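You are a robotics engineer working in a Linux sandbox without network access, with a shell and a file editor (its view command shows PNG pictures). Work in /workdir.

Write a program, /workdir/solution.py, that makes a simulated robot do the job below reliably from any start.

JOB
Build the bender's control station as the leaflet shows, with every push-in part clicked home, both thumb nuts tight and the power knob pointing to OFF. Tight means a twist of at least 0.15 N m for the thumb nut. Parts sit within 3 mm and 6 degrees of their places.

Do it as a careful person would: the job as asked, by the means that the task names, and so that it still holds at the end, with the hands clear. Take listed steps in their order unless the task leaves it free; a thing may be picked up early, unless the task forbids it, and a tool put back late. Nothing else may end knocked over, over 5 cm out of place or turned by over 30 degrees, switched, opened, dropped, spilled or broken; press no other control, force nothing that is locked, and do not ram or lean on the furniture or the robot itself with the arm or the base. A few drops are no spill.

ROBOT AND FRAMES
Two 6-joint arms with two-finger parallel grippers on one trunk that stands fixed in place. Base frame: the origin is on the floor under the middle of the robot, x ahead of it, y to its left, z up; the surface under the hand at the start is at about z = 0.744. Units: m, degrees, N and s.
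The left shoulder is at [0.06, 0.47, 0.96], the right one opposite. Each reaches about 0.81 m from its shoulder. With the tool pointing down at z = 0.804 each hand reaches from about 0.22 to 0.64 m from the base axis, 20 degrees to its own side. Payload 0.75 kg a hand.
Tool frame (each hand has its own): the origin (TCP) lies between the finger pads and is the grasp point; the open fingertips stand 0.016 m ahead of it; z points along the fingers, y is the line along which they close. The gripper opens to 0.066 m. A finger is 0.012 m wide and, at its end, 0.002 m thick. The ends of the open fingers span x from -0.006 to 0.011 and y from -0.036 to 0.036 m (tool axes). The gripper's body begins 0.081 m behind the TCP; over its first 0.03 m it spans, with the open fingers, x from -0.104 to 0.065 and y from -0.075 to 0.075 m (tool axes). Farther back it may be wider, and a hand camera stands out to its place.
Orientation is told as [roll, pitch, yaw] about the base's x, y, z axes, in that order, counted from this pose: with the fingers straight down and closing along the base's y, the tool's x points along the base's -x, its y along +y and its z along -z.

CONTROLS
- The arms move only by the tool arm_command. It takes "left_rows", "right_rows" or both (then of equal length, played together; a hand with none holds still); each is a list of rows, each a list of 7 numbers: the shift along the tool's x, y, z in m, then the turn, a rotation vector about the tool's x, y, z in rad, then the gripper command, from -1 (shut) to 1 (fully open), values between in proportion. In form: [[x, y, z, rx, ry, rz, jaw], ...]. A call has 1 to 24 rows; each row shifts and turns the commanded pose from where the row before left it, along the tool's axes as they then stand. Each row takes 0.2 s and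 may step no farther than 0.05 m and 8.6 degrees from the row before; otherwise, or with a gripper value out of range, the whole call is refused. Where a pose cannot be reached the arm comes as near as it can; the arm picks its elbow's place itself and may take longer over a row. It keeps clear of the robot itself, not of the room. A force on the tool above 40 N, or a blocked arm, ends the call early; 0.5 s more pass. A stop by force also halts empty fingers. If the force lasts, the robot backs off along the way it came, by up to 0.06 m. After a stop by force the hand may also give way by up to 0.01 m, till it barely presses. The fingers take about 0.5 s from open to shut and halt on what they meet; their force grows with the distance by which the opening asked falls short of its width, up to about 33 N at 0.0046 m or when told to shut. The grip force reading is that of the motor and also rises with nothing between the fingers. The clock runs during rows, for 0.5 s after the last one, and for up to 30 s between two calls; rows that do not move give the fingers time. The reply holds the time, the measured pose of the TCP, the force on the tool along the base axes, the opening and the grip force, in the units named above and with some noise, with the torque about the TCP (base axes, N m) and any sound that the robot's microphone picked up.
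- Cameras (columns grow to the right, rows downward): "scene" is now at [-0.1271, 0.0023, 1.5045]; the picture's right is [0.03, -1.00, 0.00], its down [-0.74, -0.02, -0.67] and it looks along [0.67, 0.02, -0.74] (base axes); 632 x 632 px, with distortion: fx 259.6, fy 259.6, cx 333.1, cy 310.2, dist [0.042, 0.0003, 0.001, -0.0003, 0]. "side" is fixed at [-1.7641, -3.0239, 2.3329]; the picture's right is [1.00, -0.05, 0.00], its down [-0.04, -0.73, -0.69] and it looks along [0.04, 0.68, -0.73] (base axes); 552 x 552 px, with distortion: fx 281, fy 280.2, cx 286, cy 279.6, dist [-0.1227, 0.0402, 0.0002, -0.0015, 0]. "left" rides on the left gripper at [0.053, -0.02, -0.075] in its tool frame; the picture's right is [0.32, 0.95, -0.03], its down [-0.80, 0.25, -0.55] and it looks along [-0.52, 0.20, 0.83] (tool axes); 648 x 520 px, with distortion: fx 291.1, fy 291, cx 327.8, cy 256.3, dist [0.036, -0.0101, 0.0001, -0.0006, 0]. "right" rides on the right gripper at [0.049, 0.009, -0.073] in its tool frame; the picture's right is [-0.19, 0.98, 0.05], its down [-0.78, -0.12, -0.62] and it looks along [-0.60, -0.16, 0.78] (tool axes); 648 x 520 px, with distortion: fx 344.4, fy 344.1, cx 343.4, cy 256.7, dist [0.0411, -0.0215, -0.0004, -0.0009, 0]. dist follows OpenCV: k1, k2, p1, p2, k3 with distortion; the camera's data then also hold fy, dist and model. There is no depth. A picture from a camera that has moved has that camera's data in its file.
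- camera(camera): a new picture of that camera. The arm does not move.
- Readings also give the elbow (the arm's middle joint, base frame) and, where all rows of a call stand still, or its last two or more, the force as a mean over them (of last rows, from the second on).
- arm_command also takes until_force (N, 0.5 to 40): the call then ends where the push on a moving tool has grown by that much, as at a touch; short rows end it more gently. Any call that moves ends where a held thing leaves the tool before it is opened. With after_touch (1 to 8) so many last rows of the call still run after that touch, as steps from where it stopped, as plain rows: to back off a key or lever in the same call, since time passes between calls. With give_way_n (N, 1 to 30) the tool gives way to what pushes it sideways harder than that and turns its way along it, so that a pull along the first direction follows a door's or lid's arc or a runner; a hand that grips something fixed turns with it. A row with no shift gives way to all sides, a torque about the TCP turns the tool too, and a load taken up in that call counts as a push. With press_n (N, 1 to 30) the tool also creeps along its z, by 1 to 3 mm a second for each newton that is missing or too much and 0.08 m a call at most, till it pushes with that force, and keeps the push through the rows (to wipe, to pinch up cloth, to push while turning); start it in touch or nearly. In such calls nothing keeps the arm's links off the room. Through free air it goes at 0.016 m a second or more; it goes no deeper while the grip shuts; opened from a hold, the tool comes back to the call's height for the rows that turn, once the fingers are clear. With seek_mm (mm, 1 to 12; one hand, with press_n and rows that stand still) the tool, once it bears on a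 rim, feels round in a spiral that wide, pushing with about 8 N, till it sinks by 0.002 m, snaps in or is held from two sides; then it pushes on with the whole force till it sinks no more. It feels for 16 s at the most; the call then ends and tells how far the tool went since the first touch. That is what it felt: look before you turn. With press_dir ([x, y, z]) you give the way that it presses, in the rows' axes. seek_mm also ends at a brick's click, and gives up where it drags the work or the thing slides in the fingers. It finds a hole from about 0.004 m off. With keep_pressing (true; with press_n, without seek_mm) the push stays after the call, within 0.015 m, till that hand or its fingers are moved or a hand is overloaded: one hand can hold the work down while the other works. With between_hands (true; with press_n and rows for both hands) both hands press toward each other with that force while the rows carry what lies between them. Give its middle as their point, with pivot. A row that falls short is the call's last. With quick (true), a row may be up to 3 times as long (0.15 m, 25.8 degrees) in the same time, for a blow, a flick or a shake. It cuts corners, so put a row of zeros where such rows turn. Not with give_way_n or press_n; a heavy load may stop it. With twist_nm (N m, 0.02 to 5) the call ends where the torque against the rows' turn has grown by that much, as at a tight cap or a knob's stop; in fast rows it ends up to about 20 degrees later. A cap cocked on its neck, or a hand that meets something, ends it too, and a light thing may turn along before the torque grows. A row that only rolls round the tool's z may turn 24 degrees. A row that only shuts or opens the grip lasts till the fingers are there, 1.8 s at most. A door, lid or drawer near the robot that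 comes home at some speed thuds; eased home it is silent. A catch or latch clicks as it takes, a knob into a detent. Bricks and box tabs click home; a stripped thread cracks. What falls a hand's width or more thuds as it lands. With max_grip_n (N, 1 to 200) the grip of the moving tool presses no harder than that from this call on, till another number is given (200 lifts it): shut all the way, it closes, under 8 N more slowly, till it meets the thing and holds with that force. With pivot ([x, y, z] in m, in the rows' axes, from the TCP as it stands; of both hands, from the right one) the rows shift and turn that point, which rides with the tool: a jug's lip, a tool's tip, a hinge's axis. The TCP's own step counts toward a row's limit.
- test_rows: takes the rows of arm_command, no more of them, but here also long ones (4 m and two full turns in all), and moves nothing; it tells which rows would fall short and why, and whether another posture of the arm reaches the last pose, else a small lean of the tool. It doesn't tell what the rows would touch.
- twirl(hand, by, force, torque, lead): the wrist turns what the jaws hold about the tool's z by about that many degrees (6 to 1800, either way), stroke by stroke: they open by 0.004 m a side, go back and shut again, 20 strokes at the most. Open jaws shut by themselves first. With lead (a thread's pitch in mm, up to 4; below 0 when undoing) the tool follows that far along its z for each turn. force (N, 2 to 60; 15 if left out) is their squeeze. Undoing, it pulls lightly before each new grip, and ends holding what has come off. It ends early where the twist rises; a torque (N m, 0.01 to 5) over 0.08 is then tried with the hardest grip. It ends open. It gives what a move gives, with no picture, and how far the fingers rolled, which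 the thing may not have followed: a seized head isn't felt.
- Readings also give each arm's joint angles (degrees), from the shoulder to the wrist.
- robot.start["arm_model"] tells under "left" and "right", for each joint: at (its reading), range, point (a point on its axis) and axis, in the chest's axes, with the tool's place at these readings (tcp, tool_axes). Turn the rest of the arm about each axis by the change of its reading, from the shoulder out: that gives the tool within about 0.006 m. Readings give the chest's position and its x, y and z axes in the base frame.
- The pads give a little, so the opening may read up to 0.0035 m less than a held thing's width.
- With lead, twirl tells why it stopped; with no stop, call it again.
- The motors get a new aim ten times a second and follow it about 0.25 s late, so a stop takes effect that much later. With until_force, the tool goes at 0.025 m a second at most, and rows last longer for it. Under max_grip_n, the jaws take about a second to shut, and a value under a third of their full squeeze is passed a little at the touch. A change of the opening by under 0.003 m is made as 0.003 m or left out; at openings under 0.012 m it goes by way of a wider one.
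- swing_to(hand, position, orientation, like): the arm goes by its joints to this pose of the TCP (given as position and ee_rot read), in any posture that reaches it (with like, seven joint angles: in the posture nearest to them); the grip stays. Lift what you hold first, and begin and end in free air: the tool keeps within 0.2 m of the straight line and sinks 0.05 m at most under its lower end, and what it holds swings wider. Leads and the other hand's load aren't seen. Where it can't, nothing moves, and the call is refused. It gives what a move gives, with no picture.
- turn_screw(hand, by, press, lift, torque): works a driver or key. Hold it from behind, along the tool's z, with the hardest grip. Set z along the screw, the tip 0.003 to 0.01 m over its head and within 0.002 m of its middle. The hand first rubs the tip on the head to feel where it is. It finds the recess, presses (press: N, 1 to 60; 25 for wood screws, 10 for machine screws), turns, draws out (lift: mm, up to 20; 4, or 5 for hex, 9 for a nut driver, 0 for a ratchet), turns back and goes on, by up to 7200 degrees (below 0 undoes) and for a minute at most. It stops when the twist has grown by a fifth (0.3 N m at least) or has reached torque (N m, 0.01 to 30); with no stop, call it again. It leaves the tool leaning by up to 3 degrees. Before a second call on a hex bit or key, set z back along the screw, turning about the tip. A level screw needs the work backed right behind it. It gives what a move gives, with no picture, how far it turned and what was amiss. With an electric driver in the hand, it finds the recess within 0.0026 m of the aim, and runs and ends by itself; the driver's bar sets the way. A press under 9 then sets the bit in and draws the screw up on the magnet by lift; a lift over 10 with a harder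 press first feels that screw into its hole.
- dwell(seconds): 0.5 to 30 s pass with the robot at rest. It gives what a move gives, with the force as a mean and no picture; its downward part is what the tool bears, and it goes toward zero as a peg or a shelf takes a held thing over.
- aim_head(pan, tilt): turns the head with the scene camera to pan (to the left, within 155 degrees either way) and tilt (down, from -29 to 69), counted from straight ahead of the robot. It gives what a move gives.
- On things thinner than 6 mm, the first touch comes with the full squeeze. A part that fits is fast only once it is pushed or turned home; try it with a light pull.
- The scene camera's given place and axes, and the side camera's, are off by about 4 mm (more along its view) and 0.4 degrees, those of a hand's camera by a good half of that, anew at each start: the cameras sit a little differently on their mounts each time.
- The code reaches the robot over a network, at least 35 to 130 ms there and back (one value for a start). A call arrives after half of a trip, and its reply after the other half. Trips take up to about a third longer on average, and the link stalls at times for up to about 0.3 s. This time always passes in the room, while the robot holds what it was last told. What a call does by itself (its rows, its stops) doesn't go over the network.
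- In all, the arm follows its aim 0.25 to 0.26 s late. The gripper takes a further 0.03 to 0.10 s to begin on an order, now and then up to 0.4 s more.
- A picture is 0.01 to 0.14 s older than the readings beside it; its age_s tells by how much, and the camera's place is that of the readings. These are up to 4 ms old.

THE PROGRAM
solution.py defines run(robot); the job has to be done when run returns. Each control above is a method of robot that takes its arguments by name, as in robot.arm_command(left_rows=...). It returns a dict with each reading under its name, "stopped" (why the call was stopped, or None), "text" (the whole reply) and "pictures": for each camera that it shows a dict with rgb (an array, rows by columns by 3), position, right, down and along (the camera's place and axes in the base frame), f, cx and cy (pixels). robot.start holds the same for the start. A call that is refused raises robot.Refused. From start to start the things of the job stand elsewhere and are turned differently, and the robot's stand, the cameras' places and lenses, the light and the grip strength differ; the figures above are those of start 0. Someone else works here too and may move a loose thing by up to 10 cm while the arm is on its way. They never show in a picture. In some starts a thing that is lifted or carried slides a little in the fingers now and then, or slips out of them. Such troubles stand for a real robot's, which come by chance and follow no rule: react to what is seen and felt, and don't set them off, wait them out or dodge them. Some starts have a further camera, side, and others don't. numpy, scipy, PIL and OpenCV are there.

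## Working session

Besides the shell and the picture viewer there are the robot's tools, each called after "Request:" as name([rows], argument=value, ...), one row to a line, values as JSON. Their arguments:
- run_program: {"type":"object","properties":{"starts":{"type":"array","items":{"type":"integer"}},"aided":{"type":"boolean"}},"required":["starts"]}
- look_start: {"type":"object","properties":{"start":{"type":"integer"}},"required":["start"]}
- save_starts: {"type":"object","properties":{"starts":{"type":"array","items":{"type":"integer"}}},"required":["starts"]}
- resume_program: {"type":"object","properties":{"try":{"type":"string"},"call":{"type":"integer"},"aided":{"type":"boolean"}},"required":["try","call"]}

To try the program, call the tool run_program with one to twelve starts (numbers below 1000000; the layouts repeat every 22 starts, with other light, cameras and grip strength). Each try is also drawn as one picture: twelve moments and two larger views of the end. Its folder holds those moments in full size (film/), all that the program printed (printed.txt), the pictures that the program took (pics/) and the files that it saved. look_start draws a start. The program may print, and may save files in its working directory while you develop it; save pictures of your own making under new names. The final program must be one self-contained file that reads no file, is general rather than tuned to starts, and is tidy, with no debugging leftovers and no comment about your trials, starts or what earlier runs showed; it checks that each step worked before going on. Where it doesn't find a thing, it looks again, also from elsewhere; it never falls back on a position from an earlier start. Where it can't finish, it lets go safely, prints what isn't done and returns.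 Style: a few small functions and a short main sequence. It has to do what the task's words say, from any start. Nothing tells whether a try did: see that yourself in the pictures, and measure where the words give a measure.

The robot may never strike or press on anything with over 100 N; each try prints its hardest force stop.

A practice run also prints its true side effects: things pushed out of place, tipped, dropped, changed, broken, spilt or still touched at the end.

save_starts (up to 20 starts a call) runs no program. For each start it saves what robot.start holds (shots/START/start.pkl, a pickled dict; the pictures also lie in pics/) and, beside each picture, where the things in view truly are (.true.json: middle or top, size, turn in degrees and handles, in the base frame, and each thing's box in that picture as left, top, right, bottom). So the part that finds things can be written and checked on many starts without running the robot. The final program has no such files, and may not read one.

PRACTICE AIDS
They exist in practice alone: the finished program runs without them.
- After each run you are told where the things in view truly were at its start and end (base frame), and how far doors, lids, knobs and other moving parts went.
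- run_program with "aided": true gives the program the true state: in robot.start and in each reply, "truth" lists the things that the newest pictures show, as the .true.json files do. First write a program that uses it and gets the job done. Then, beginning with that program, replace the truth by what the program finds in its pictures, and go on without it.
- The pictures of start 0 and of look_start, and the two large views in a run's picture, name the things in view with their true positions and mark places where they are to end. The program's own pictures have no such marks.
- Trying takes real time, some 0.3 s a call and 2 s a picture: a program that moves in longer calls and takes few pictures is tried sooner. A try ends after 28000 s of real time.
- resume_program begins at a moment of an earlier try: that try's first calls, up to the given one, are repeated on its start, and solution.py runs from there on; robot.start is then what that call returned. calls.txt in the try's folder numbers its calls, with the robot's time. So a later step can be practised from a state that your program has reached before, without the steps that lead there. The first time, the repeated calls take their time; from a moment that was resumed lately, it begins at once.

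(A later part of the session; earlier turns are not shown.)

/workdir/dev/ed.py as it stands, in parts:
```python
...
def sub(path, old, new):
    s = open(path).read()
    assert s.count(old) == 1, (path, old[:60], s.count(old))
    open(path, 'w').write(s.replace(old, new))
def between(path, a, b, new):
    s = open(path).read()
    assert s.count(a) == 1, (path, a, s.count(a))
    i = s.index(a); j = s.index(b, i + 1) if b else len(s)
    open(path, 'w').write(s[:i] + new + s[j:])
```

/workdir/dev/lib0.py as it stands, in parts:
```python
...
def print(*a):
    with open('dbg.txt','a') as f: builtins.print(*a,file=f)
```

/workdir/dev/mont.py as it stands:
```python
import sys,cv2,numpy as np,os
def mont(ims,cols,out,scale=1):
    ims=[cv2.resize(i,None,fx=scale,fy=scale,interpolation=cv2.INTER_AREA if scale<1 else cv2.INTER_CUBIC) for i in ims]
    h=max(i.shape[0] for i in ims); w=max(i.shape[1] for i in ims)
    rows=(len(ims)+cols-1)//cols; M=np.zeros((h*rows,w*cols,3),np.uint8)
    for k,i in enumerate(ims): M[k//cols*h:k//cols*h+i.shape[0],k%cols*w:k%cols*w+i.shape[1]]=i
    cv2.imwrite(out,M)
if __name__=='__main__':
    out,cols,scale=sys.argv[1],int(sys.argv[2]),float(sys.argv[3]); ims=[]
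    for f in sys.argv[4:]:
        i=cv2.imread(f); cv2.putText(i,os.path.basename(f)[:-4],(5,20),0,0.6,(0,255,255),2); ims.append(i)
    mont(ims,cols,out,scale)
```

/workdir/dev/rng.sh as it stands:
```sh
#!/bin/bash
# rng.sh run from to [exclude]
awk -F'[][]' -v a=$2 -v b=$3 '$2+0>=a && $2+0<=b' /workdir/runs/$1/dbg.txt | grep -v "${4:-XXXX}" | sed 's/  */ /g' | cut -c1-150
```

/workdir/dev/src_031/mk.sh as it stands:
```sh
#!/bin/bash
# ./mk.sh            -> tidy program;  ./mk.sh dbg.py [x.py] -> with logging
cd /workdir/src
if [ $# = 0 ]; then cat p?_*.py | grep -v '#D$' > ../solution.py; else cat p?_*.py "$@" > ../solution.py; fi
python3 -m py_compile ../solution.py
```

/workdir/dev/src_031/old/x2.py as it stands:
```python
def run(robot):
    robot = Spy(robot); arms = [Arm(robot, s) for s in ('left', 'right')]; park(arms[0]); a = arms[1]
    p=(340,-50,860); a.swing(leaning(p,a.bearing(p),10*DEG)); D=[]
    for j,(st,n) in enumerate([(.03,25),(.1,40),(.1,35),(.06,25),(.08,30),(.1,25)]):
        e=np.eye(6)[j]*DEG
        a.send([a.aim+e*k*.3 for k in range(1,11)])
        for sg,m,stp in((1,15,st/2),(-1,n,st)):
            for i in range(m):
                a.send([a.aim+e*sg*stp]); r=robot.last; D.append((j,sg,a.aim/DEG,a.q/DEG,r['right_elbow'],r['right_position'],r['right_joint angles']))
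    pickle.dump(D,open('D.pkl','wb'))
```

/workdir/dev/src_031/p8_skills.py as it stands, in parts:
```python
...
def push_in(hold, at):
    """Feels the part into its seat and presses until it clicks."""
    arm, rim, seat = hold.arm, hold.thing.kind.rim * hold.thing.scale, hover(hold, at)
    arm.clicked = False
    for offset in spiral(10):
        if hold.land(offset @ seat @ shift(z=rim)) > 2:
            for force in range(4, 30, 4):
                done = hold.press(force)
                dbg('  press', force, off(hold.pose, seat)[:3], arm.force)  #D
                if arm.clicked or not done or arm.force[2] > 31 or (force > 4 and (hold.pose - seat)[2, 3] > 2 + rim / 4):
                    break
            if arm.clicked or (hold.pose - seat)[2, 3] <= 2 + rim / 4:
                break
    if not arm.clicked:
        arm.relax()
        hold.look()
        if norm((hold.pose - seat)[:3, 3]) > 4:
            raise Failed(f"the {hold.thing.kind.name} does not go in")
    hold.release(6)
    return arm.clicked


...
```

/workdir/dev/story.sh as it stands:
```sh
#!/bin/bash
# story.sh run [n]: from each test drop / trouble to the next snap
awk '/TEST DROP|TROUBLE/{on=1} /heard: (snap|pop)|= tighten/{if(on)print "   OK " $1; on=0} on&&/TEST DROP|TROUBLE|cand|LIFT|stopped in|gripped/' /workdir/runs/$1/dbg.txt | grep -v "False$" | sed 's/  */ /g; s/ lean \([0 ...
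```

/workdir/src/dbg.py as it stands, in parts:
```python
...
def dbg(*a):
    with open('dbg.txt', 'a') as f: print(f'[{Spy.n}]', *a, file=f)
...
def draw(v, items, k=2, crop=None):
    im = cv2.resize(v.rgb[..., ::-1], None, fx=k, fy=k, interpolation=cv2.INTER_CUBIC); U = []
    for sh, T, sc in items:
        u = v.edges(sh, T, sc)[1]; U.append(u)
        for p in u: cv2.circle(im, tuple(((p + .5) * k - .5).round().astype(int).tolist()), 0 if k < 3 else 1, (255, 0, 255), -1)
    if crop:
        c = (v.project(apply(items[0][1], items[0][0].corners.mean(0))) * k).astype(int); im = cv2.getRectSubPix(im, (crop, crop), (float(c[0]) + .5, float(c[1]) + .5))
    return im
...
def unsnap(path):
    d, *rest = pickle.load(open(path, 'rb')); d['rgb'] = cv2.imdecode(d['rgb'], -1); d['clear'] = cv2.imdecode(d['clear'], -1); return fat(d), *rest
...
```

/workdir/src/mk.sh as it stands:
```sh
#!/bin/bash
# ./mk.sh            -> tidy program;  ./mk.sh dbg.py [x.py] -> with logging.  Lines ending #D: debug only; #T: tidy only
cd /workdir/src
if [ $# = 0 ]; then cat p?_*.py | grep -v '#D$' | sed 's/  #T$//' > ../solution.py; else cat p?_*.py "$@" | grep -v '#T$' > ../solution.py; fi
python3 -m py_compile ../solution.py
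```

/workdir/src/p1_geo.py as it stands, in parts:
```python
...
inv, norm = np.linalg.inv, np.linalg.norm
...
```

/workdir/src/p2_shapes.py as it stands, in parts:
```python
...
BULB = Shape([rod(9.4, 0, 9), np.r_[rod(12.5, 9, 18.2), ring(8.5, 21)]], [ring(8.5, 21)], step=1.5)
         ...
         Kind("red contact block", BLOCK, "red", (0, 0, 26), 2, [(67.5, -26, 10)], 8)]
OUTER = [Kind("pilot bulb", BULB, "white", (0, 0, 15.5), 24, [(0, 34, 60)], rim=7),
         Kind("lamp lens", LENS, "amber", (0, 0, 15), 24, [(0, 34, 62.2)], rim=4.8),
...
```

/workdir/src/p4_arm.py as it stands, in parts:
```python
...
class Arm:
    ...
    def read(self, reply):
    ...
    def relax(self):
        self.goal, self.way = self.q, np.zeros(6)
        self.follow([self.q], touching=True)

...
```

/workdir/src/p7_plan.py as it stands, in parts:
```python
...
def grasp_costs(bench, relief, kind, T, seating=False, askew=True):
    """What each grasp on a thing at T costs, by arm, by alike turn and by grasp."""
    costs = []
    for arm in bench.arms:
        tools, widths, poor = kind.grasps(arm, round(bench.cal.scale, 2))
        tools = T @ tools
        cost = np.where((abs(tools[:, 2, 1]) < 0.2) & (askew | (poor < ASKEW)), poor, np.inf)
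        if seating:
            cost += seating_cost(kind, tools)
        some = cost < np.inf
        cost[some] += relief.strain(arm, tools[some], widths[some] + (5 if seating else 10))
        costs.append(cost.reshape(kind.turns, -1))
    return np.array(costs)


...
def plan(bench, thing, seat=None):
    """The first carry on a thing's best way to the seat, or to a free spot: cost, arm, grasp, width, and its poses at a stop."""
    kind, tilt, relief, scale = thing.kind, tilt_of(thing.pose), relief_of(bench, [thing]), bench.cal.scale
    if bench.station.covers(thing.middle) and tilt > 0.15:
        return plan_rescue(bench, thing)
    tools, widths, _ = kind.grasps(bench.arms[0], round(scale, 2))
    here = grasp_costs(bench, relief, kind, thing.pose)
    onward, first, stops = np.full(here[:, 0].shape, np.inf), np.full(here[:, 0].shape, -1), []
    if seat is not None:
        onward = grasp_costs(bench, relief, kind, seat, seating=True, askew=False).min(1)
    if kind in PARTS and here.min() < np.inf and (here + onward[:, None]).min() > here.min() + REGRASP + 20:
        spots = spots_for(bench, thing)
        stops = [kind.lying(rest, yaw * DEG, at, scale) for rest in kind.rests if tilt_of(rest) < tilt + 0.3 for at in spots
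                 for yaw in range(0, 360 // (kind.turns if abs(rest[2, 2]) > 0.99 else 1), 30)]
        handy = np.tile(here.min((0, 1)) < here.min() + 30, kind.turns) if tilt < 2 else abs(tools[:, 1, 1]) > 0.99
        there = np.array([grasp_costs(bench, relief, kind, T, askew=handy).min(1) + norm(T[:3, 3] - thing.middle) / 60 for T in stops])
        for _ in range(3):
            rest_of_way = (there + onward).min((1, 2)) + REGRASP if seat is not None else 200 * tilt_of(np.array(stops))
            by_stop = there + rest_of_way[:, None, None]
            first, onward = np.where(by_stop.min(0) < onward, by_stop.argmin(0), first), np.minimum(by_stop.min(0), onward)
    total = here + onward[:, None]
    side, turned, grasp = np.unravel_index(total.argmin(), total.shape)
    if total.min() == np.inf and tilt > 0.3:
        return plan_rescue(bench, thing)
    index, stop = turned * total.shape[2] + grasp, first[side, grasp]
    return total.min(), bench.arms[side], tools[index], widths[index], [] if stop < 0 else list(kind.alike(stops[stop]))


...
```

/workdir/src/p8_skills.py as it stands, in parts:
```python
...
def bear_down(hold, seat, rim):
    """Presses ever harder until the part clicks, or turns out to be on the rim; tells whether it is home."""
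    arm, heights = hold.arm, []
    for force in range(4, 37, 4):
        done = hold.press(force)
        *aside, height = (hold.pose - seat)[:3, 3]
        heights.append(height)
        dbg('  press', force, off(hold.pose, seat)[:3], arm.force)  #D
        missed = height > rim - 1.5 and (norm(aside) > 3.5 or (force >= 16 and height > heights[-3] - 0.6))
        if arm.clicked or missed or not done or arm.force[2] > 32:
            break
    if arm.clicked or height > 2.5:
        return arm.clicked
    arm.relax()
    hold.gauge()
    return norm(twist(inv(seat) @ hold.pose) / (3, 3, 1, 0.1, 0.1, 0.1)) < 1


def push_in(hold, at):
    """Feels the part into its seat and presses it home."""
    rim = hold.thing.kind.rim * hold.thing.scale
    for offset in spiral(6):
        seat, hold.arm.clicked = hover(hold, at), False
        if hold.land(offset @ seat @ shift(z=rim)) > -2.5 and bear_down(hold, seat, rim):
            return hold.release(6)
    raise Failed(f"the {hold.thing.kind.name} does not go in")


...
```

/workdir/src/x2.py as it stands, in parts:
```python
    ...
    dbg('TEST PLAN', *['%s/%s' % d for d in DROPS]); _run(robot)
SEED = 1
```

View /tmp/n.png

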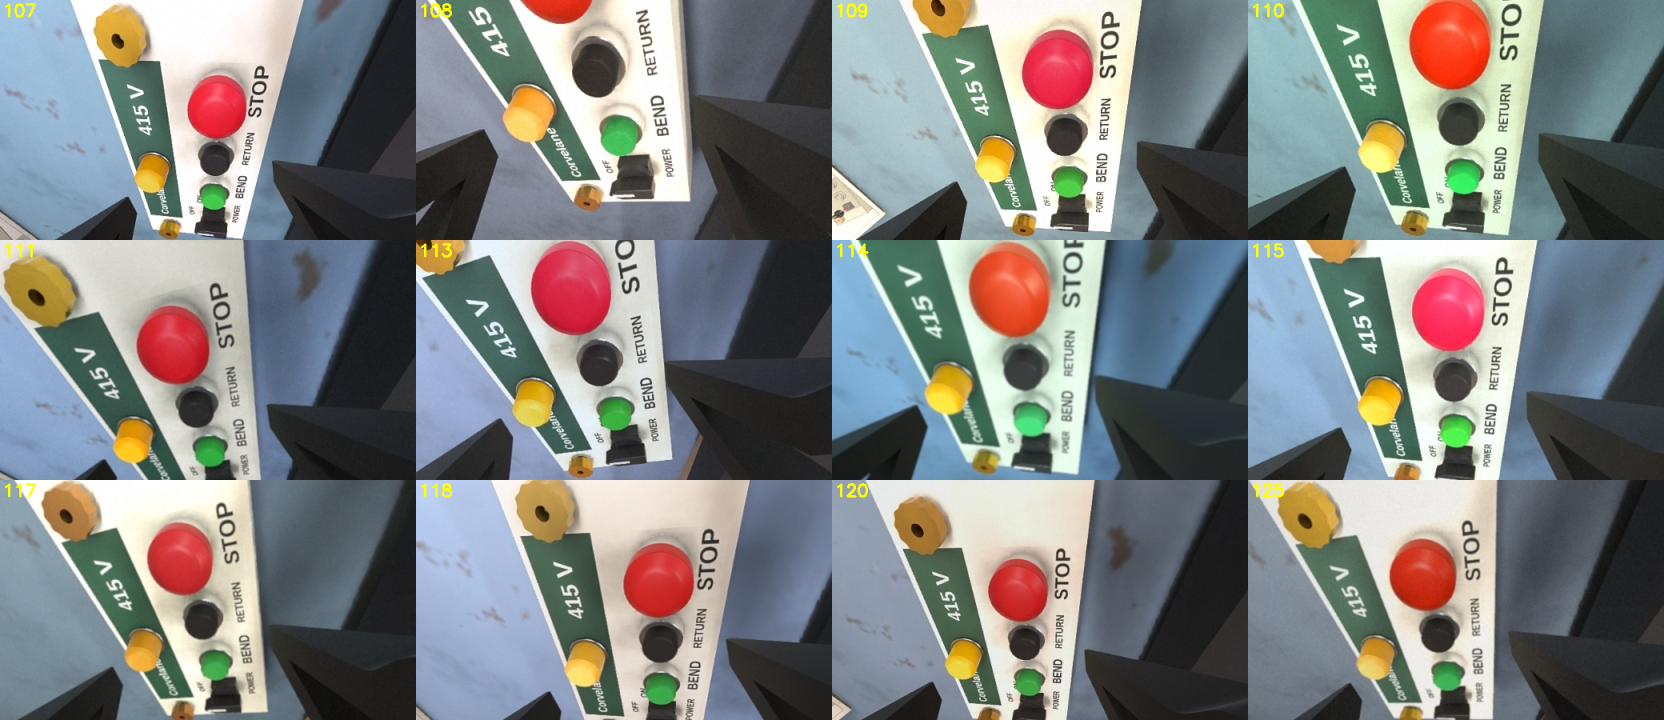

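View /tmp/m.png

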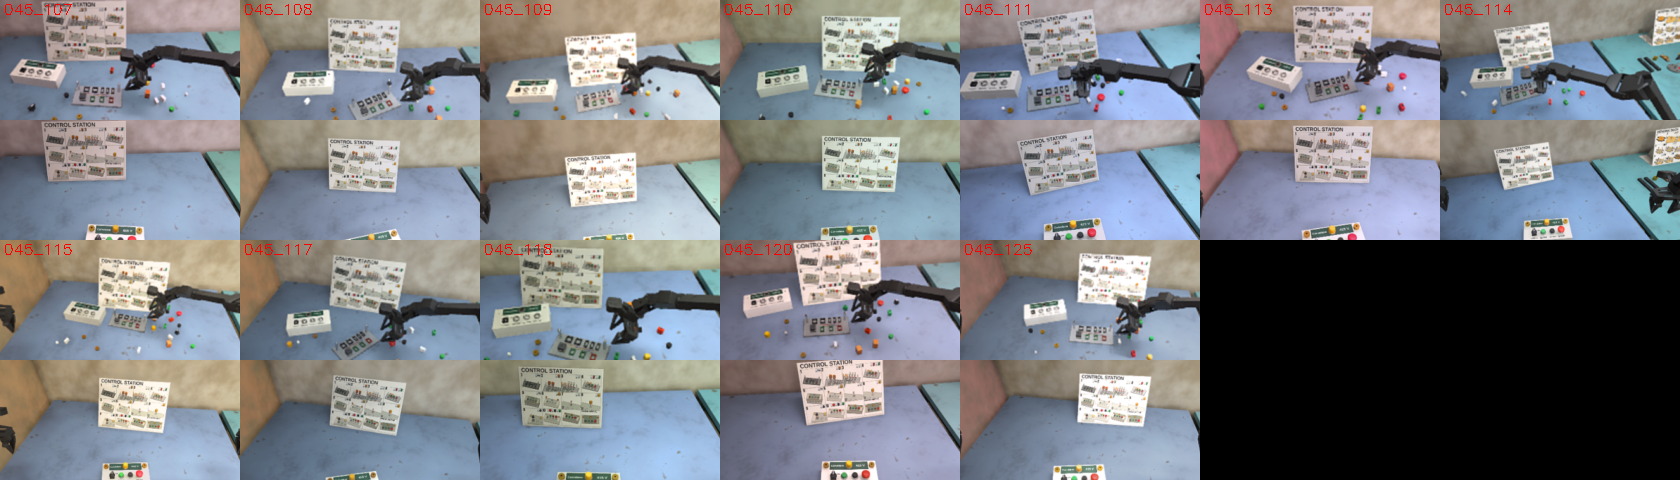

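```bash
cd /workdir/dev && rm -rf ../runs/045*/pics; ./rng.sh 045_start117 1040 1240 "check\|watch\|press [48] \|press 1[26]\|press 2[04]\|held" | cut -c1-110 | head -60; for d in ../runs/04[35]_*; do awk '/LIFT pilot bulb/{l=$0} /fit lamp lens/{if(!p)print FILENAME, last; p=1} /  press/{last=$0}' $d/dbg.txt | sed 's/  */ /g; s/..\/runs\///; s/\/dbg.txt//' ; done
```

```text
[1045] gauge [-0.39 0.62 -0. ] 1.77
[1048] land 0 [-0.25 -0.58] 3.7 -> [ 0.25 -0.94] sunk 3.1 -3.5 1.4 [-1.1 -0.1 1.6]
[1059] gauge [-4.13 2.31 -8. ] 2.02
[1070] gauge [ 3.54 -1.07 8. ] 1.74
[1075] land 1 [-0.26 -0.17] 2.3 -> [-0.03 -0.3 ] sunk 2.5 -6.5 0.2 [0. 1.1 5.4]
[1086] gauge [-1.65 0.57 -4. ] 2.12
[1096] gauge [-1.41 2.46 0.01] 2.03
[1100] land 0 [ 0.16 -0.4 ] 4.5 -> [ 0.1 -0.29] sunk 0.2 -6.5 1.9 [-0.9 1.5 5.8]
[1114] gauge [0.04 1.27 4. ] 1.52
[1117] land 0 [ 0.34 -0.36] 2.2 -> [-0.42 -0.63] sunk 3.2 -3.5 1.2 [-3.2 4.5 0.9]
[1128] gauge [-1.78 2.47 -0. ] 1.95
[1138] gauge [ 1.43 -2.47 -0. ] 2.14
[1141] land 0 [ 0.11 -0.01] 3.9 -> [ 0.88 -0.21] sunk 3.1 -3.5 1.7 [-0.1 3. 1.5]
[1152] gauge [-0.48 2.43 4. ] 1.74
[1164] gauge [ 0.53 -2.43 -4. ] 1.58
[1167] land 0 [-0.5 -0.02] 4.3 -> [-0.63 0.02] sunk 3.5 -3.5 1.5 [0.2 1.9 1.6]
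[1174] >> stopped in row 4 (left hand): the force on the tool passed its limit at 42 N (the readings are from 
[1174] press 28 [-0.44 0.59 1.11] [ 2.14 -3.07 37.84]
[1179] gauge [-0.68 1.23 0. ] 1.50
[1179] TROUBLE the pilot bulb does not go in
[1179] ===== fit pilot bulb (0, 34, 60) cpu 252
[1195] put [-1.07 0.16 -1.44 -0.1 -0.01 -0.04] [-4.3 2.2 9.5]
[1200] LIFT pilot bulb [485. 287. 746.] left lean 0 [24. 40. 90. -3. 50. 26.]
[1209] grip [-0.21 -0.04 0.26 -0.01 -0.11 -0.02] [0.3 0.3 1.4]
[1210] gripped 10.6 of 12.1 [-0.31 0.16 0.46 -0.01 -0.12 0.08] N 33.0
[1211] lifted pilot bulb [-0.3 -0.3 -2.6]
[1220] gauge [-1.06 1.89 0. ] 1.86
[1224] land 0 [-0.2 -0.46] 3.4 -> [ 1.04 -0.19] sunk 5.0 -6.5 1.0 [ 1.7 -1.9 1.7]
[1228] >> heard: snap
[1231] ===== fit lamp lens (0, 34, 62.2) cpu 255
[1231] LIFT lamp lens [476. 330. 747.] left lean 0 [20. 36. 97. -3. 46. 20.]
043_start100 [1149] press 20 [ 0.06 -0.47 0.11] [-0.87 -2.46 23.41]
043_start101 [1138] press 16 [-0.15 -0.44 -1.2 ] [ 1.15 2.49 18.1 ]
043_start102 [1055] press 16 [ 0.31 0.04 -0.15] [ 2.48 3.36 18.15]
043_start104 [1169] press 16 [-0.17 0.34 -0.66] [ 3.29 -4.84 23.39]
043_start106 [1315] press 20 [-0.02 -0.17 -1.69] [ 2.68 -3.3 25.65]
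043_start89 [1390] press 16 [-0.35 0.15 -0.2 ] [ 2.27 -3.79 17.33]
043_start90 [1205] press 16 [-0.68 0.5 -0.33] [ 2.4 -5.99 22.47]
043_start94 [1216] press 16 [-0.58 -0.48 -1.13] [ 0.79 -2.73 18.32]
043_start97 [1150] press 16 [ 0.22 -0.77 -0.88] [-1.42 2.24 18.32]
043_start99 [1100] press 16 [-0.39 -0.43 -0.73] [ 1.38 2.56 20.02]
045_start107 [1214] press 16 [-0.42 0.18 -0.38] [-0.87 -1.57 17.18]
045_start108 [1221] press 16 [ 0.28 -0.16 -0.18] [-1.97 -2.9 19.13]
045_start109 [1273] press 20 [-0.92 1.83 -0.68] [ 4.45 -7.8 19.81]
045_start110 [1058] press 12 [-0.1 0.32 -0.2 ] [ 3.45 -5.68 16.96]
045_start111 [1192] press 20 [ 0.58 0.51 -1.26] [ 2.01 -2.12 25.39]
045_start113 [1205] press 12 [-0.44 -0.32 1.16] [ 1.59 2.09 17.62]
045_start114 [1196] press 12 [ 0.16 0.2 -0.78] [ 1.24 2.16 14.39]
045_start115 [1316] press 12 [0.21 0.23 0.25] [ 1.85 -2.35 15.72]
045_start117 [1228] press 16 [ 1.1 1.2 -1.84] [ 0.39 -0.51 19.57]
045_start118 [1128] press 12 [-0.11 0.62 -0.96] [ 1.16 -1.13 12.42]
045_start120 [1272] press 16 [ 0.46 -0.49 -0.18] [ 0.99 -1.09 18.19]
045_start125 [1216] press 20 [ 0.14 0.4 -1.53] [ 0.85 -2. 21.78]
```

```bash
cd /workdir/dev && grep -h "LIFT pilot" ../runs/045_start117/dbg.txt ../runs/043_start100/dbg.txt | sed 's/  */ /g'; ./rng.sh 045_start117 1020 1060 "check\|watch" | cut -c1-110; python3 - <<'E'
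from env import *
ims=[]
for f in ['045_start117/e1045_watch','045_start117/e1059_watch','045_start117/e1179_watch','043_start100/e1048_watch','043_start100/e1067_watch','043_start100/e1097_watch']:
    v,kind,guess,T,sc=unsnap(f'/workdir/runs/{f}.pkl')
    ims.append(draw(v,[(BULB,T,sc)],6,520))
mont(ims,3,'/tmp/m.png')
E
```

```text
[1022] LIFT pilot bulb [486. 288. 746.] left lean 0 [24. 40. 90. -3. 50. 25.]
[1200] LIFT pilot bulb [485. 287. 746.] left lean 0 [24. 40. 90. -3. 50. 26.]
[1026] LIFT pilot bulb [ 736. -324. 760.] right lean 30 [ 16. 66. 41. -13. 45. -159.]
[1116] LIFT pilot bulb [ 268. -418. 760.] right lean 8 [ 13. 10. 146. 4. 32. -158.]
[1022] LIFT pilot bulb [486. 288. 746.] left lean 0 [24. 40. 90. -3. 50. 25.]
[1034] grip [ 0.59 0.18 0.56 -0. -0.02 -0.07] [-1.6 0.2 1. ]
[1035] gripped 10.4 of 12.1 [ 1.71 1.05 2.97 -0.2 0.28 0.03] N 33.2
[1036] lifted pilot bulb [ 0.4 -0.5 -3.5]
[1037] held pilot bulb 0.76 0.76 [ 0.09 -0.09 0. ] [-0.35 0.12 0.71 0.03 0.01 0.01] 10.4
[1042] held pilot bulb 0.80 0.80 [ 0.03 0.13 -0.01] [-0.07 0.18 0.15 -0. -0.02 -0.01] 10.4
[1045] gauge [-0.39 0.62 -0. ] 1.77
[1048] land 0 [-0.25 -0.58] 3.7 -> [ 0.25 -0.94] sunk 3.1 -3.5 1.4 [-1.1 -0.1 1.6]
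[1049] press 4 [-0.28 0.15 0.81] [ 1.03 -1.28 2.94]
[1050] press 8 [-0.06 0.01 0.71] [-1.15 2.21 13.51]
[1051] press 12 [-0.08 0.15 0.71] [-1.18 2.5 15.6 ]
[1052] press 16 [0.04 0.11 0.71] [ 1.89 -3.3 22.85]
[1053] press 20 [0.05 0.17 0.72] [-0.09 0.88 24.74]
[1054] press 24 [0.19 0.19 0.7 ] [ 4.24 -6.16 33.93]
[1056] held pilot bulb 0.78 0.80 [-0.05 0.02 0. ] [ 0.19 -0.09 -0.36 -0.02 -0.02 0. ] 10.4
[1059] gauge [-4.13 2.31 -8. ] 2.02
```

View /tmp/m.png

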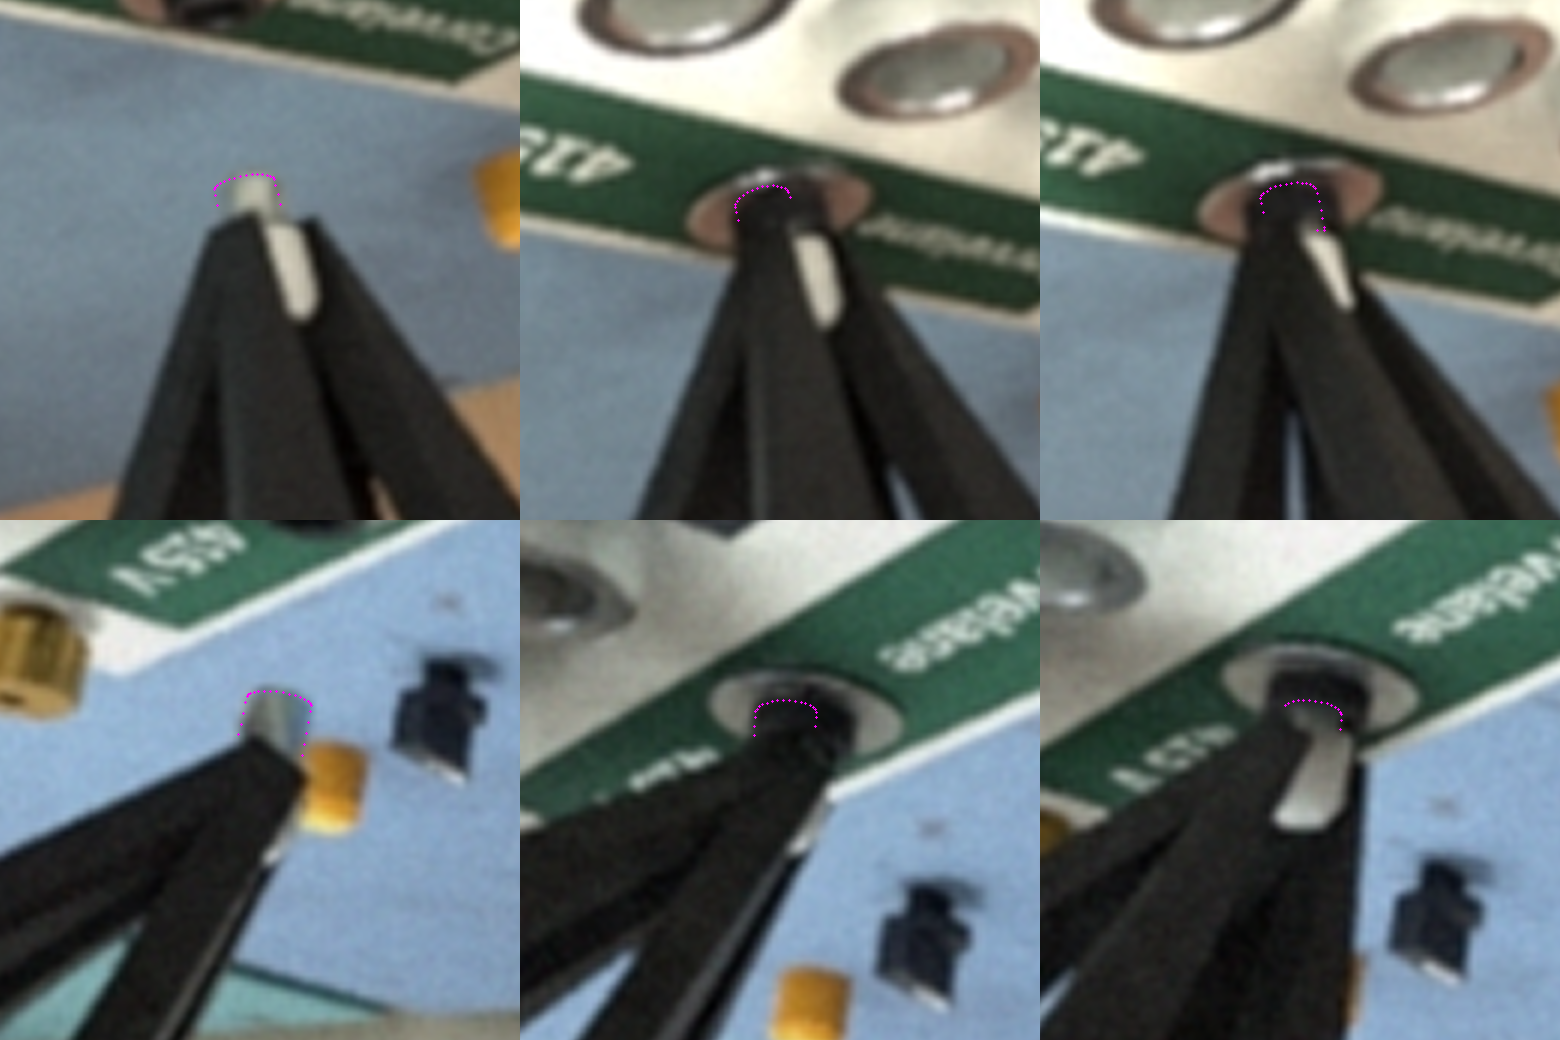

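```bash
cd /workdir/dev && cat > press.py <<'E'
import glob,re,sys,numpy as np,collections
S=collections.defaultdict(list); fails=[]
for d in sorted(sum([glob.glob(f'/workdir/runs/{p}_*') for p in sys.argv[1:]],[])):
    L=open(d+'/dbg.txt').read().splitlines(); snap=False
    for i,l in enumerate(L):
        if '===== fit' in l: kind=l.split('fit ')[1].split(' (')[0]
        if ' land ' in l and 'snap' not in L[i-1]: snap=False
        if 'gripped' in l: g=[float(x) for x in re.findall(r'-?\d+\.\d*',l)]
        if 'heard: snap' in l or 'heard: pop' in l: snap=True
        if '  press' in l and not ('  press' in L[i+1] or ('>>' in L[i+1] and '  press' in L[i+2]+L[min(i+3,len(L)-1)])):
            v=[float(x) for x in re.findall(r'-?\d+\.?\d*',l)]
            if snap: S[kind].append(v[1:]+[g[4]])
            else: fails.append((d[14:],kind,v[0],v[1],v[4],v[7],g[4]))
for k,v in S.items():
    v=np.array(v); print(k,len(v),'cmd',np.percentile(v[:,0],[50,90,100]),'F',np.percentile(v[:,6],[50,90,100]).round(),'h',np.percentile(v[:,3],[0,50,100]).round(1),'dz',np.percentile(v[:,7],[0,50,90,100]).round(1))
for f in fails: print(*f)
E
python3 press.py 039 043 045
```

```text
relay 60 cmd [20. 24. 24.] F [19. 22. 26.] h [-0.3  0.8  2.7] dz [-1.7  0.4  1.2  2.2]
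fuse carrier 90 cmd [20. 24. 24.] F [19. 23. 29.] h [-0.4  1.1  2.1] dz [-3.2  0.4  1.   2.8]
green contact block 60 cmd [16. 20. 24.] F [20. 24. 31.] h [-1.1  0.7  4.7] dz [-2.6  0.5  1.1  2.9]
red contact block 30 cmd [16. 24. 24.] F [20. 23. 27.] h [-0.   0.9  1.7] dz [-0.7  0.4  1.   1.2]
pilot bulb 29 cmd [16. 20. 20.] F [19. 24. 28.] h [-2.3 -0.7  1.2] dz [-1.   0.2  0.8  0.9]
lamp lens 29 cmd [16. 20. 20.] F [20. 22. 25.] h [-0.4  1.   2.1] dz [-1.8  0.3  1.1  2.1]
power knob 28 cmd [20.  21.2 24. ] F [21. 24. 24.] h [-0.1  0.7  4.5] dz [-5.2  0.6  1.5  2.9]
green button cap 27 cmd [16. 20. 20.] F [17. 22. 23.] h [-1.   0.6  1.4] dz [-0.9 -0.1  0.7  1. ]
black button cap 27 cmd [16.  17.6 20. ] F [18. 23. 24.] h [-0.1  1.   1.7] dz [-0.9  0.3  1.4  2.3]
stop button cap 27 cmd [16. 20. 24.] F [19. 23. 25.] h [-0.5  0.6  1.4] dz [-1.2  0.2  1.1  2. ]
039_start81 green contact block 651.0 16.0 8.39 19.01 0.48
039_start86 fuse carrier 435.0 16.0 9.62 25.78 0.63
039_start86 power knob 1111.0 16.0 12.95 18.12 0.58
039_start87 fuse carrier 554.0 16.0 8.89 22.24 -0.02
039_start87 fuse carrier 614.0 16.0 8.69 23.62 -0.81
039_start87 fuse carrier 674.0 16.0 9.54 19.62 0.07
039_start87 green contact block 735.0 16.0 8.65 23.0 1.19
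039_start92 fuse carrier 554.0 16.0 8.89 20.4 0.95
039_start92 fuse carrier 618.0 16.0 8.63 18.08 0.33
039_start92 fuse carrier 635.0 16.0 8.91 25.96 0.33
039_start92 fuse carrier 653.0 16.0 9.12 21.1 0.33
039_start94 fuse carrier 436.0 16.0 8.8 22.16 0.55
039_start94 fuse carrier 533.0 16.0 8.7 17.83 0.08
039_start96 fuse carrier 548.0 16.0 8.85 23.69 0.67
039_start96 fuse carrier 568.0 16.0 8.64 19.47 0.67
039_start96 fuse carrier 589.0 16.0 8.77 19.46 0.67
039_start96 fuse carrier 606.0 16.0 8.56 19.82 0.67
043_start100 pilot bulb 1062.0 32.0 1.68 38.11 1.11
043_start100 pilot bulb 1092.0 28.0 0.97 33.33 1.11
043_start101 green contact block 620.0 16.0 8.45 20.18 -0.18
043_start101 green contact block 679.0 16.0 8.66 20.17 0.65
043_start102 relay 381.0 16.0 8.83 18.98 0.23
043_start102 relay 400.0 16.0 8.16 19.09 0.23
043_start104 fuse carrier 564.0 16.0 8.61 23.24 0.04
043_start104 fuse carrier 582.0 16.0 8.34 22.06 0.04
043_start104 red contact block 715.0 16.0 8.1 18.14 0.34
043_start104 red contact block 736.0 16.0 8.14 19.21 0.34
043_start106 relay 441.0 16.0 9.26 24.25 0.39
043_start106 relay 462.0 16.0 9.21 23.73 0.39
043_start106 fuse carrier 600.0 16.0 9.77 19.1 0.73
043_start106 green contact block 669.0 16.0 8.4 17.95 -2.61
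043_start106 green button cap 1455.0 16.0 11.45 19.63 -0.17
043_start90 fuse carrier 588.0 16.0 10.39 21.39 1.01
043_start94 fuse carrier 533.0 16.0 7.74 22.12 0.44
043_start97 fuse carrier 613.0 16.0 8.93 20.49 2.07
043_start97 power knob 1231.0 16.0 11.31 25.84 -5.17
045_start107 fuse carrier 539.0 16.0 8.74 18.59 0.91
045_start108 red contact block 647.0 16.0 9.32 19.49 0.6
045_start109 fuse carrier 572.0 16.0 8.92 23.56 1.1
045_start109 fuse carrier 592.0 16.0 8.93 19.8 1.1
045_start109 fuse carrier 685.0 4.0 8.71 6.21 0.45
045_start109 red contact block 816.0 16.0 8.72 18.78 -0.33
045_start111 relay 479.0 16.0 9.83 20.91 0.66
045_start114 green contact block 641.0 16.0 8.51 22.16 0.53
045_start115 fuse carrier 536.0 16.0 8.3 22.71 0.1
045_start115 fuse carrier 557.0 16.0 8.71 18.95 0.1
045_start115 fuse carrier 654.0 16.0 8.31 21.54 0.35
045_start115 green contact block 787.0 16.0 8.56 19.53 -1.15
045_start115 green contact block 807.0 16.0 8.6 24.29 -1.15
045_start115 red contact block 862.0 16.0 8.41 19.24 0.7
045_start117 pilot bulb 1054.0 24.0 0.7 33.93 2.97
045_start117 pilot bulb 1081.0 24.0 -0.89 32.33 2.97
045_start117 pilot bulb 1104.0 16.0 6.47 23.06 2.97
045_start117 pilot bulb 1123.0 24.0 0.98 35.21 2.97
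045_start117 pilot bulb 1147.0 24.0 1.04 33.94 2.97
045_start117 pilot bulb 1174.0 28.0 1.11 37.84 2.97
045_start120 red contact block 792.0 16.0 8.77 20.31 1.2
045_start120 power knob 1346.0 16.0 11.44 19.07 0.55
045_start125 fuse carrier 491.0 16.0 8.28 21.6 0.32
045_start125 fuse carrier 511.0 16.0 8.68 22.66 0.32
045_start125 fuse carrier 571.0 16.0 8.79 18.94 1.52
045_start125 fuse carrier 628.0 16.0 8.51 19.2 0.89
045_start125 fuse carrier 646.0 16.0 9.01 18.75 0.89
045_start125 green contact block 739.0 16.0 8.8 19.9 0.41
```

```bash
cd /workdir/dev && cat > e.py <<'E'
from ed import *
between('p8_skills.py','''    if arm.clicked or height > 2.5:''','''

def push_in''','''    if not arm.clicked:
        arm.relax()
    return arm.clicked
''')
sub('p2_shapes.py','(0, 0, 15.5), 24','(0, 0, 17), 24')
sub('p7_plan.py','    return np.array(costs)\n','    return np.float32(costs)\n')
sub('p7_plan.py','''there = np.array([grasp_costs''','''there = np.float32([grasp_costs''')
sub('p7_plan.py','''np.full(here[:, 0].shape, np.inf), np.full''','''np.full_like(here[:, 0], np.inf), np.full''')
sub('p7_plan.py',''' + norm(T[:3, 3] - thing.middle) / 60 for T in stops])
''',''' for T in stops])
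        there += np.reshape([norm(T[:3, 3] - thing.middle) / 60 for T in stops], (-1, 1, 1))
''')
E
python3 e.py; sed -i 's/there = np.float32(\[grasp/there = np.array([grasp/' ../src/p7_plan.py; grep -n "def bear_down" -A18 ../src/p8_skills.py | tail -9; cat > ends.py <<'E'
import cv2,glob,numpy as np,sys
from mont import mont
ims=[]
for d in sys.argv[1:]:
    im=cv2.imread(f'/workdir/runs/{d}/end.jpg')[:300].copy(); cv2.putText(im,d[-3:],(3,20),0,.7,(0,255,255),2); ims.append(im)
mont(ims,2,'/tmp/n.png',0.65)
E
python3 ends.py 045_start107 045_start113 043_start106 045_start120; ./story.sh 045_start107; ./story.sh 045_start113; ./story.sh 045_start110; ./story.sh 045_start120
```

```text
184-            break
185-    if not arm.clicked:
186-        arm.relax()
187-    return arm.clicked
188-
189-
190-def push_in(hold, at):
191-    """Feels the part into its seat and presses it home."""
192-    rim = hold.thing.kind.rim * hold.thing.scale
[982] ! thumb nut lost;[1007] cand 0.72 thumb nut [ 464 -162 760.] tilt 90 5;[1007] LIFT thumb nut [ 464 -162 760.] right l23;[1018] gripped 22.9 of 23.5 ;[1036] LIFT thumb nut [ 466 -134 756.] right l0;[1046] gripped 22.9 of 23.5 ; OK [1076];
[393] ! hand does not get to the relay;[394] LIFT relay [ 574 -176 762.] right l15;[405] gripped 22.0 of 22.8 ; OK [425];[770] ! thumb nut lost;[804] cand 0.77 thumb nut [408 192 749.] tilt 0 8;[804] LIFT thumb nut [408 192 749.] left l0;[808] ! thumb nut has moved;[809] LIFT thumb nut [494 293 749.] left l0;[819] gripped 25.3 of 25.1 ; OK [849];
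[1110] ! power knob lost;[1131] cand 0.48 power knob [373 326 758.] tilt 122 3;[1131] cand 0.48 power knob [372 324 758.] tilt 122 3;[1131] cand 0.48 power knob [368 323 758.] tilt 122 3;[1131] cand 0.47 power knob [370 325 758.] tilt 122 3;[1131] cand 0.44 power knob [368 333 760.] tilt 0 3;[1340] cand 0.57 power knob [375 320 758.] tilt 122 5;[1340] LIFT power knob [375 320 758.] left l32;[1352] gripped 34.7 of 35.1 ;[1371] LIFT power knob [361 310 758.] left l26;[1381] gripped 34.7 of 35.1 ;[1398] LIFT power knob [361 308 760.] left l0;[1410] gripped 11.2 of 12.2 ; OK [1430];
[830] ! left hand is caught;[830] ! cover lost;[855] LIFT cover [633 381 779.] left l0;[866] gripped 27.0 of 27.0 ;[903] LIFT thumb nut [522 280 754.] left l0;[915] gripped 22.6 of 22.8 ; OK [945];
```

View /tmp/n.png

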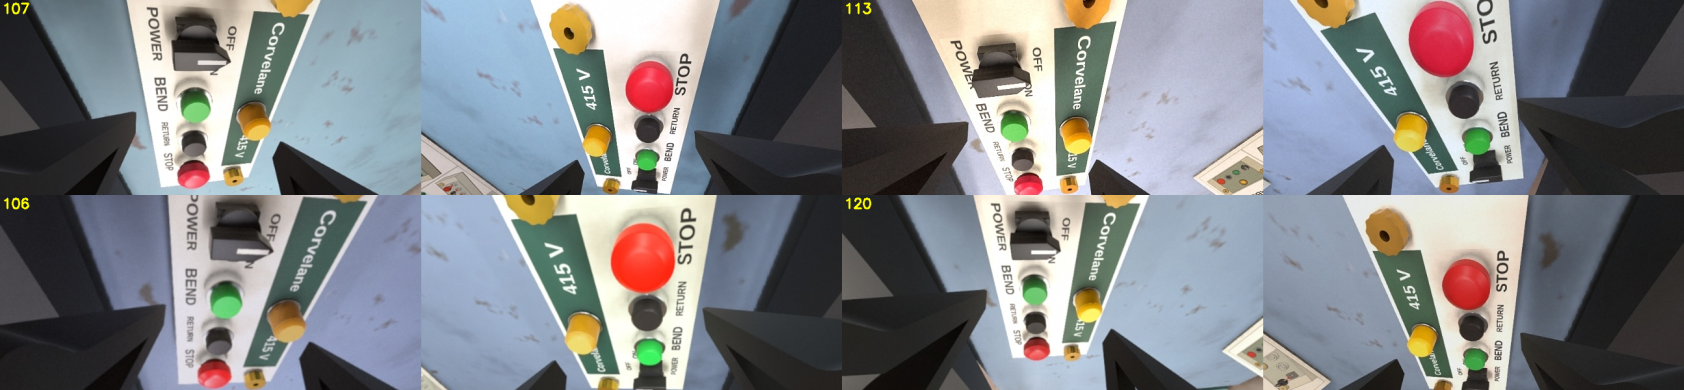

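```bash
cd /workdir/dev && ./rng.sh 045_start110 1090 1112 "press" | cut -c1-120; grep "LIFT.*left\|DRAG\|cand.*knob" ../runs/045_start110/dbg.txt | sed 's/  */ /g' | cut -c1-100 | head -20; R=../runs/045_start110; ls $R | grep "^d1[01]\(0\|9\|1\)"
```

```text
[1092] >> heard: snap
[1095] ===== fit power knob (-67.5, -22, 59.3) cpu 237
[1095] LIFT power knob [352. 366. 760.] left lean 0 [ 20. 17. 130. 1. 33. 30.]
[1102] check power knob 0.65 [-0.47 0.15 -0. -0. -0. -0.36]
[1109] grip [ 0.26 -1.22 -0.34 0.17 -0.31 0.29] [ 1.2 -0.7 2.3]
[1110] gripped 0.0 of 12.2 [ 0.44 -1.08 0.16 0.07 -0.21 0.29] N 24.9
[1110] TROUBLE the power knob is not where it was
[1110] ===== fit power knob (-67.5, -22, 59.3) cpu 239
[303] cand 0.58 power knob [352. 366. 760.] tilt 0 6 True
[303] DRAG base [315. -35. 744.94 0. 0. -90. ] ['relay'] left [-68.85 -23.2 37.29 11.77 -11.77 89.44
[335] DRAG base [315. -35. 744.94 0. 0. -90. ] [] left [-68.85 -23.2 37.29 11.77 -11.77 89.44]
[687] LIFT cover [572. 312. 781.] left lean 0 [20. 45. 67. 1. 68. 5.]
[741] LIFT thumb nut [322. 138. 753.] left lean 0 [ 52. 33. 103. 1. 43. 128.]
[1026] LIFT pilot bulb [292. 300. 755.] left lean 0 [ 36. 16. 134. 1. 29. 37.]
[1095] LIFT power knob [352. 366. 760.] left lean 0 [ 20. 17. 130. 1. 33. 30.]
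[1131] cand 0.48 power knob [373. 326. 758.] tilt 122 3 True
[1131] cand 0.48 power knob [372. 324. 758.] tilt 122 3 True
[1131] cand 0.48 power knob [368. 323. 758.] tilt 122 3 True
[1131] cand 0.47 power knob [370. 325. 758.] tilt 122 3 True
[1131] cand 0.44 power knob [368. 333. 760.] tilt 0 3 True
[1340] cand 0.57 power knob [375. 320. 758.] tilt 122 5 True
[1340] LIFT power knob [375. 320. 758.] left lean 32 [ 8. 23. 135. 79. 29. -136.]
[1371] LIFT power knob [361. 310. 758.] left lean 26 [ 43. 21. 132. -54. 31. 124.]
[1398] LIFT power knob [361. 308. 760.] left lean 0 [ 28. 21. 123. 1. 36. -148.]
[1467] LIFT black button cap [373. 239. 756.] left lean 0 [ 36. 28. 111. 1. 41. 37.]
d1003_check.jpg
d1102_check.jpg
```

```bash
cd /workdir/src && sed -i 's/^SEED = 1/SEED = 2/' x2.py && ./mk.sh dbg.py x2.py
```

```text
(no output)
```

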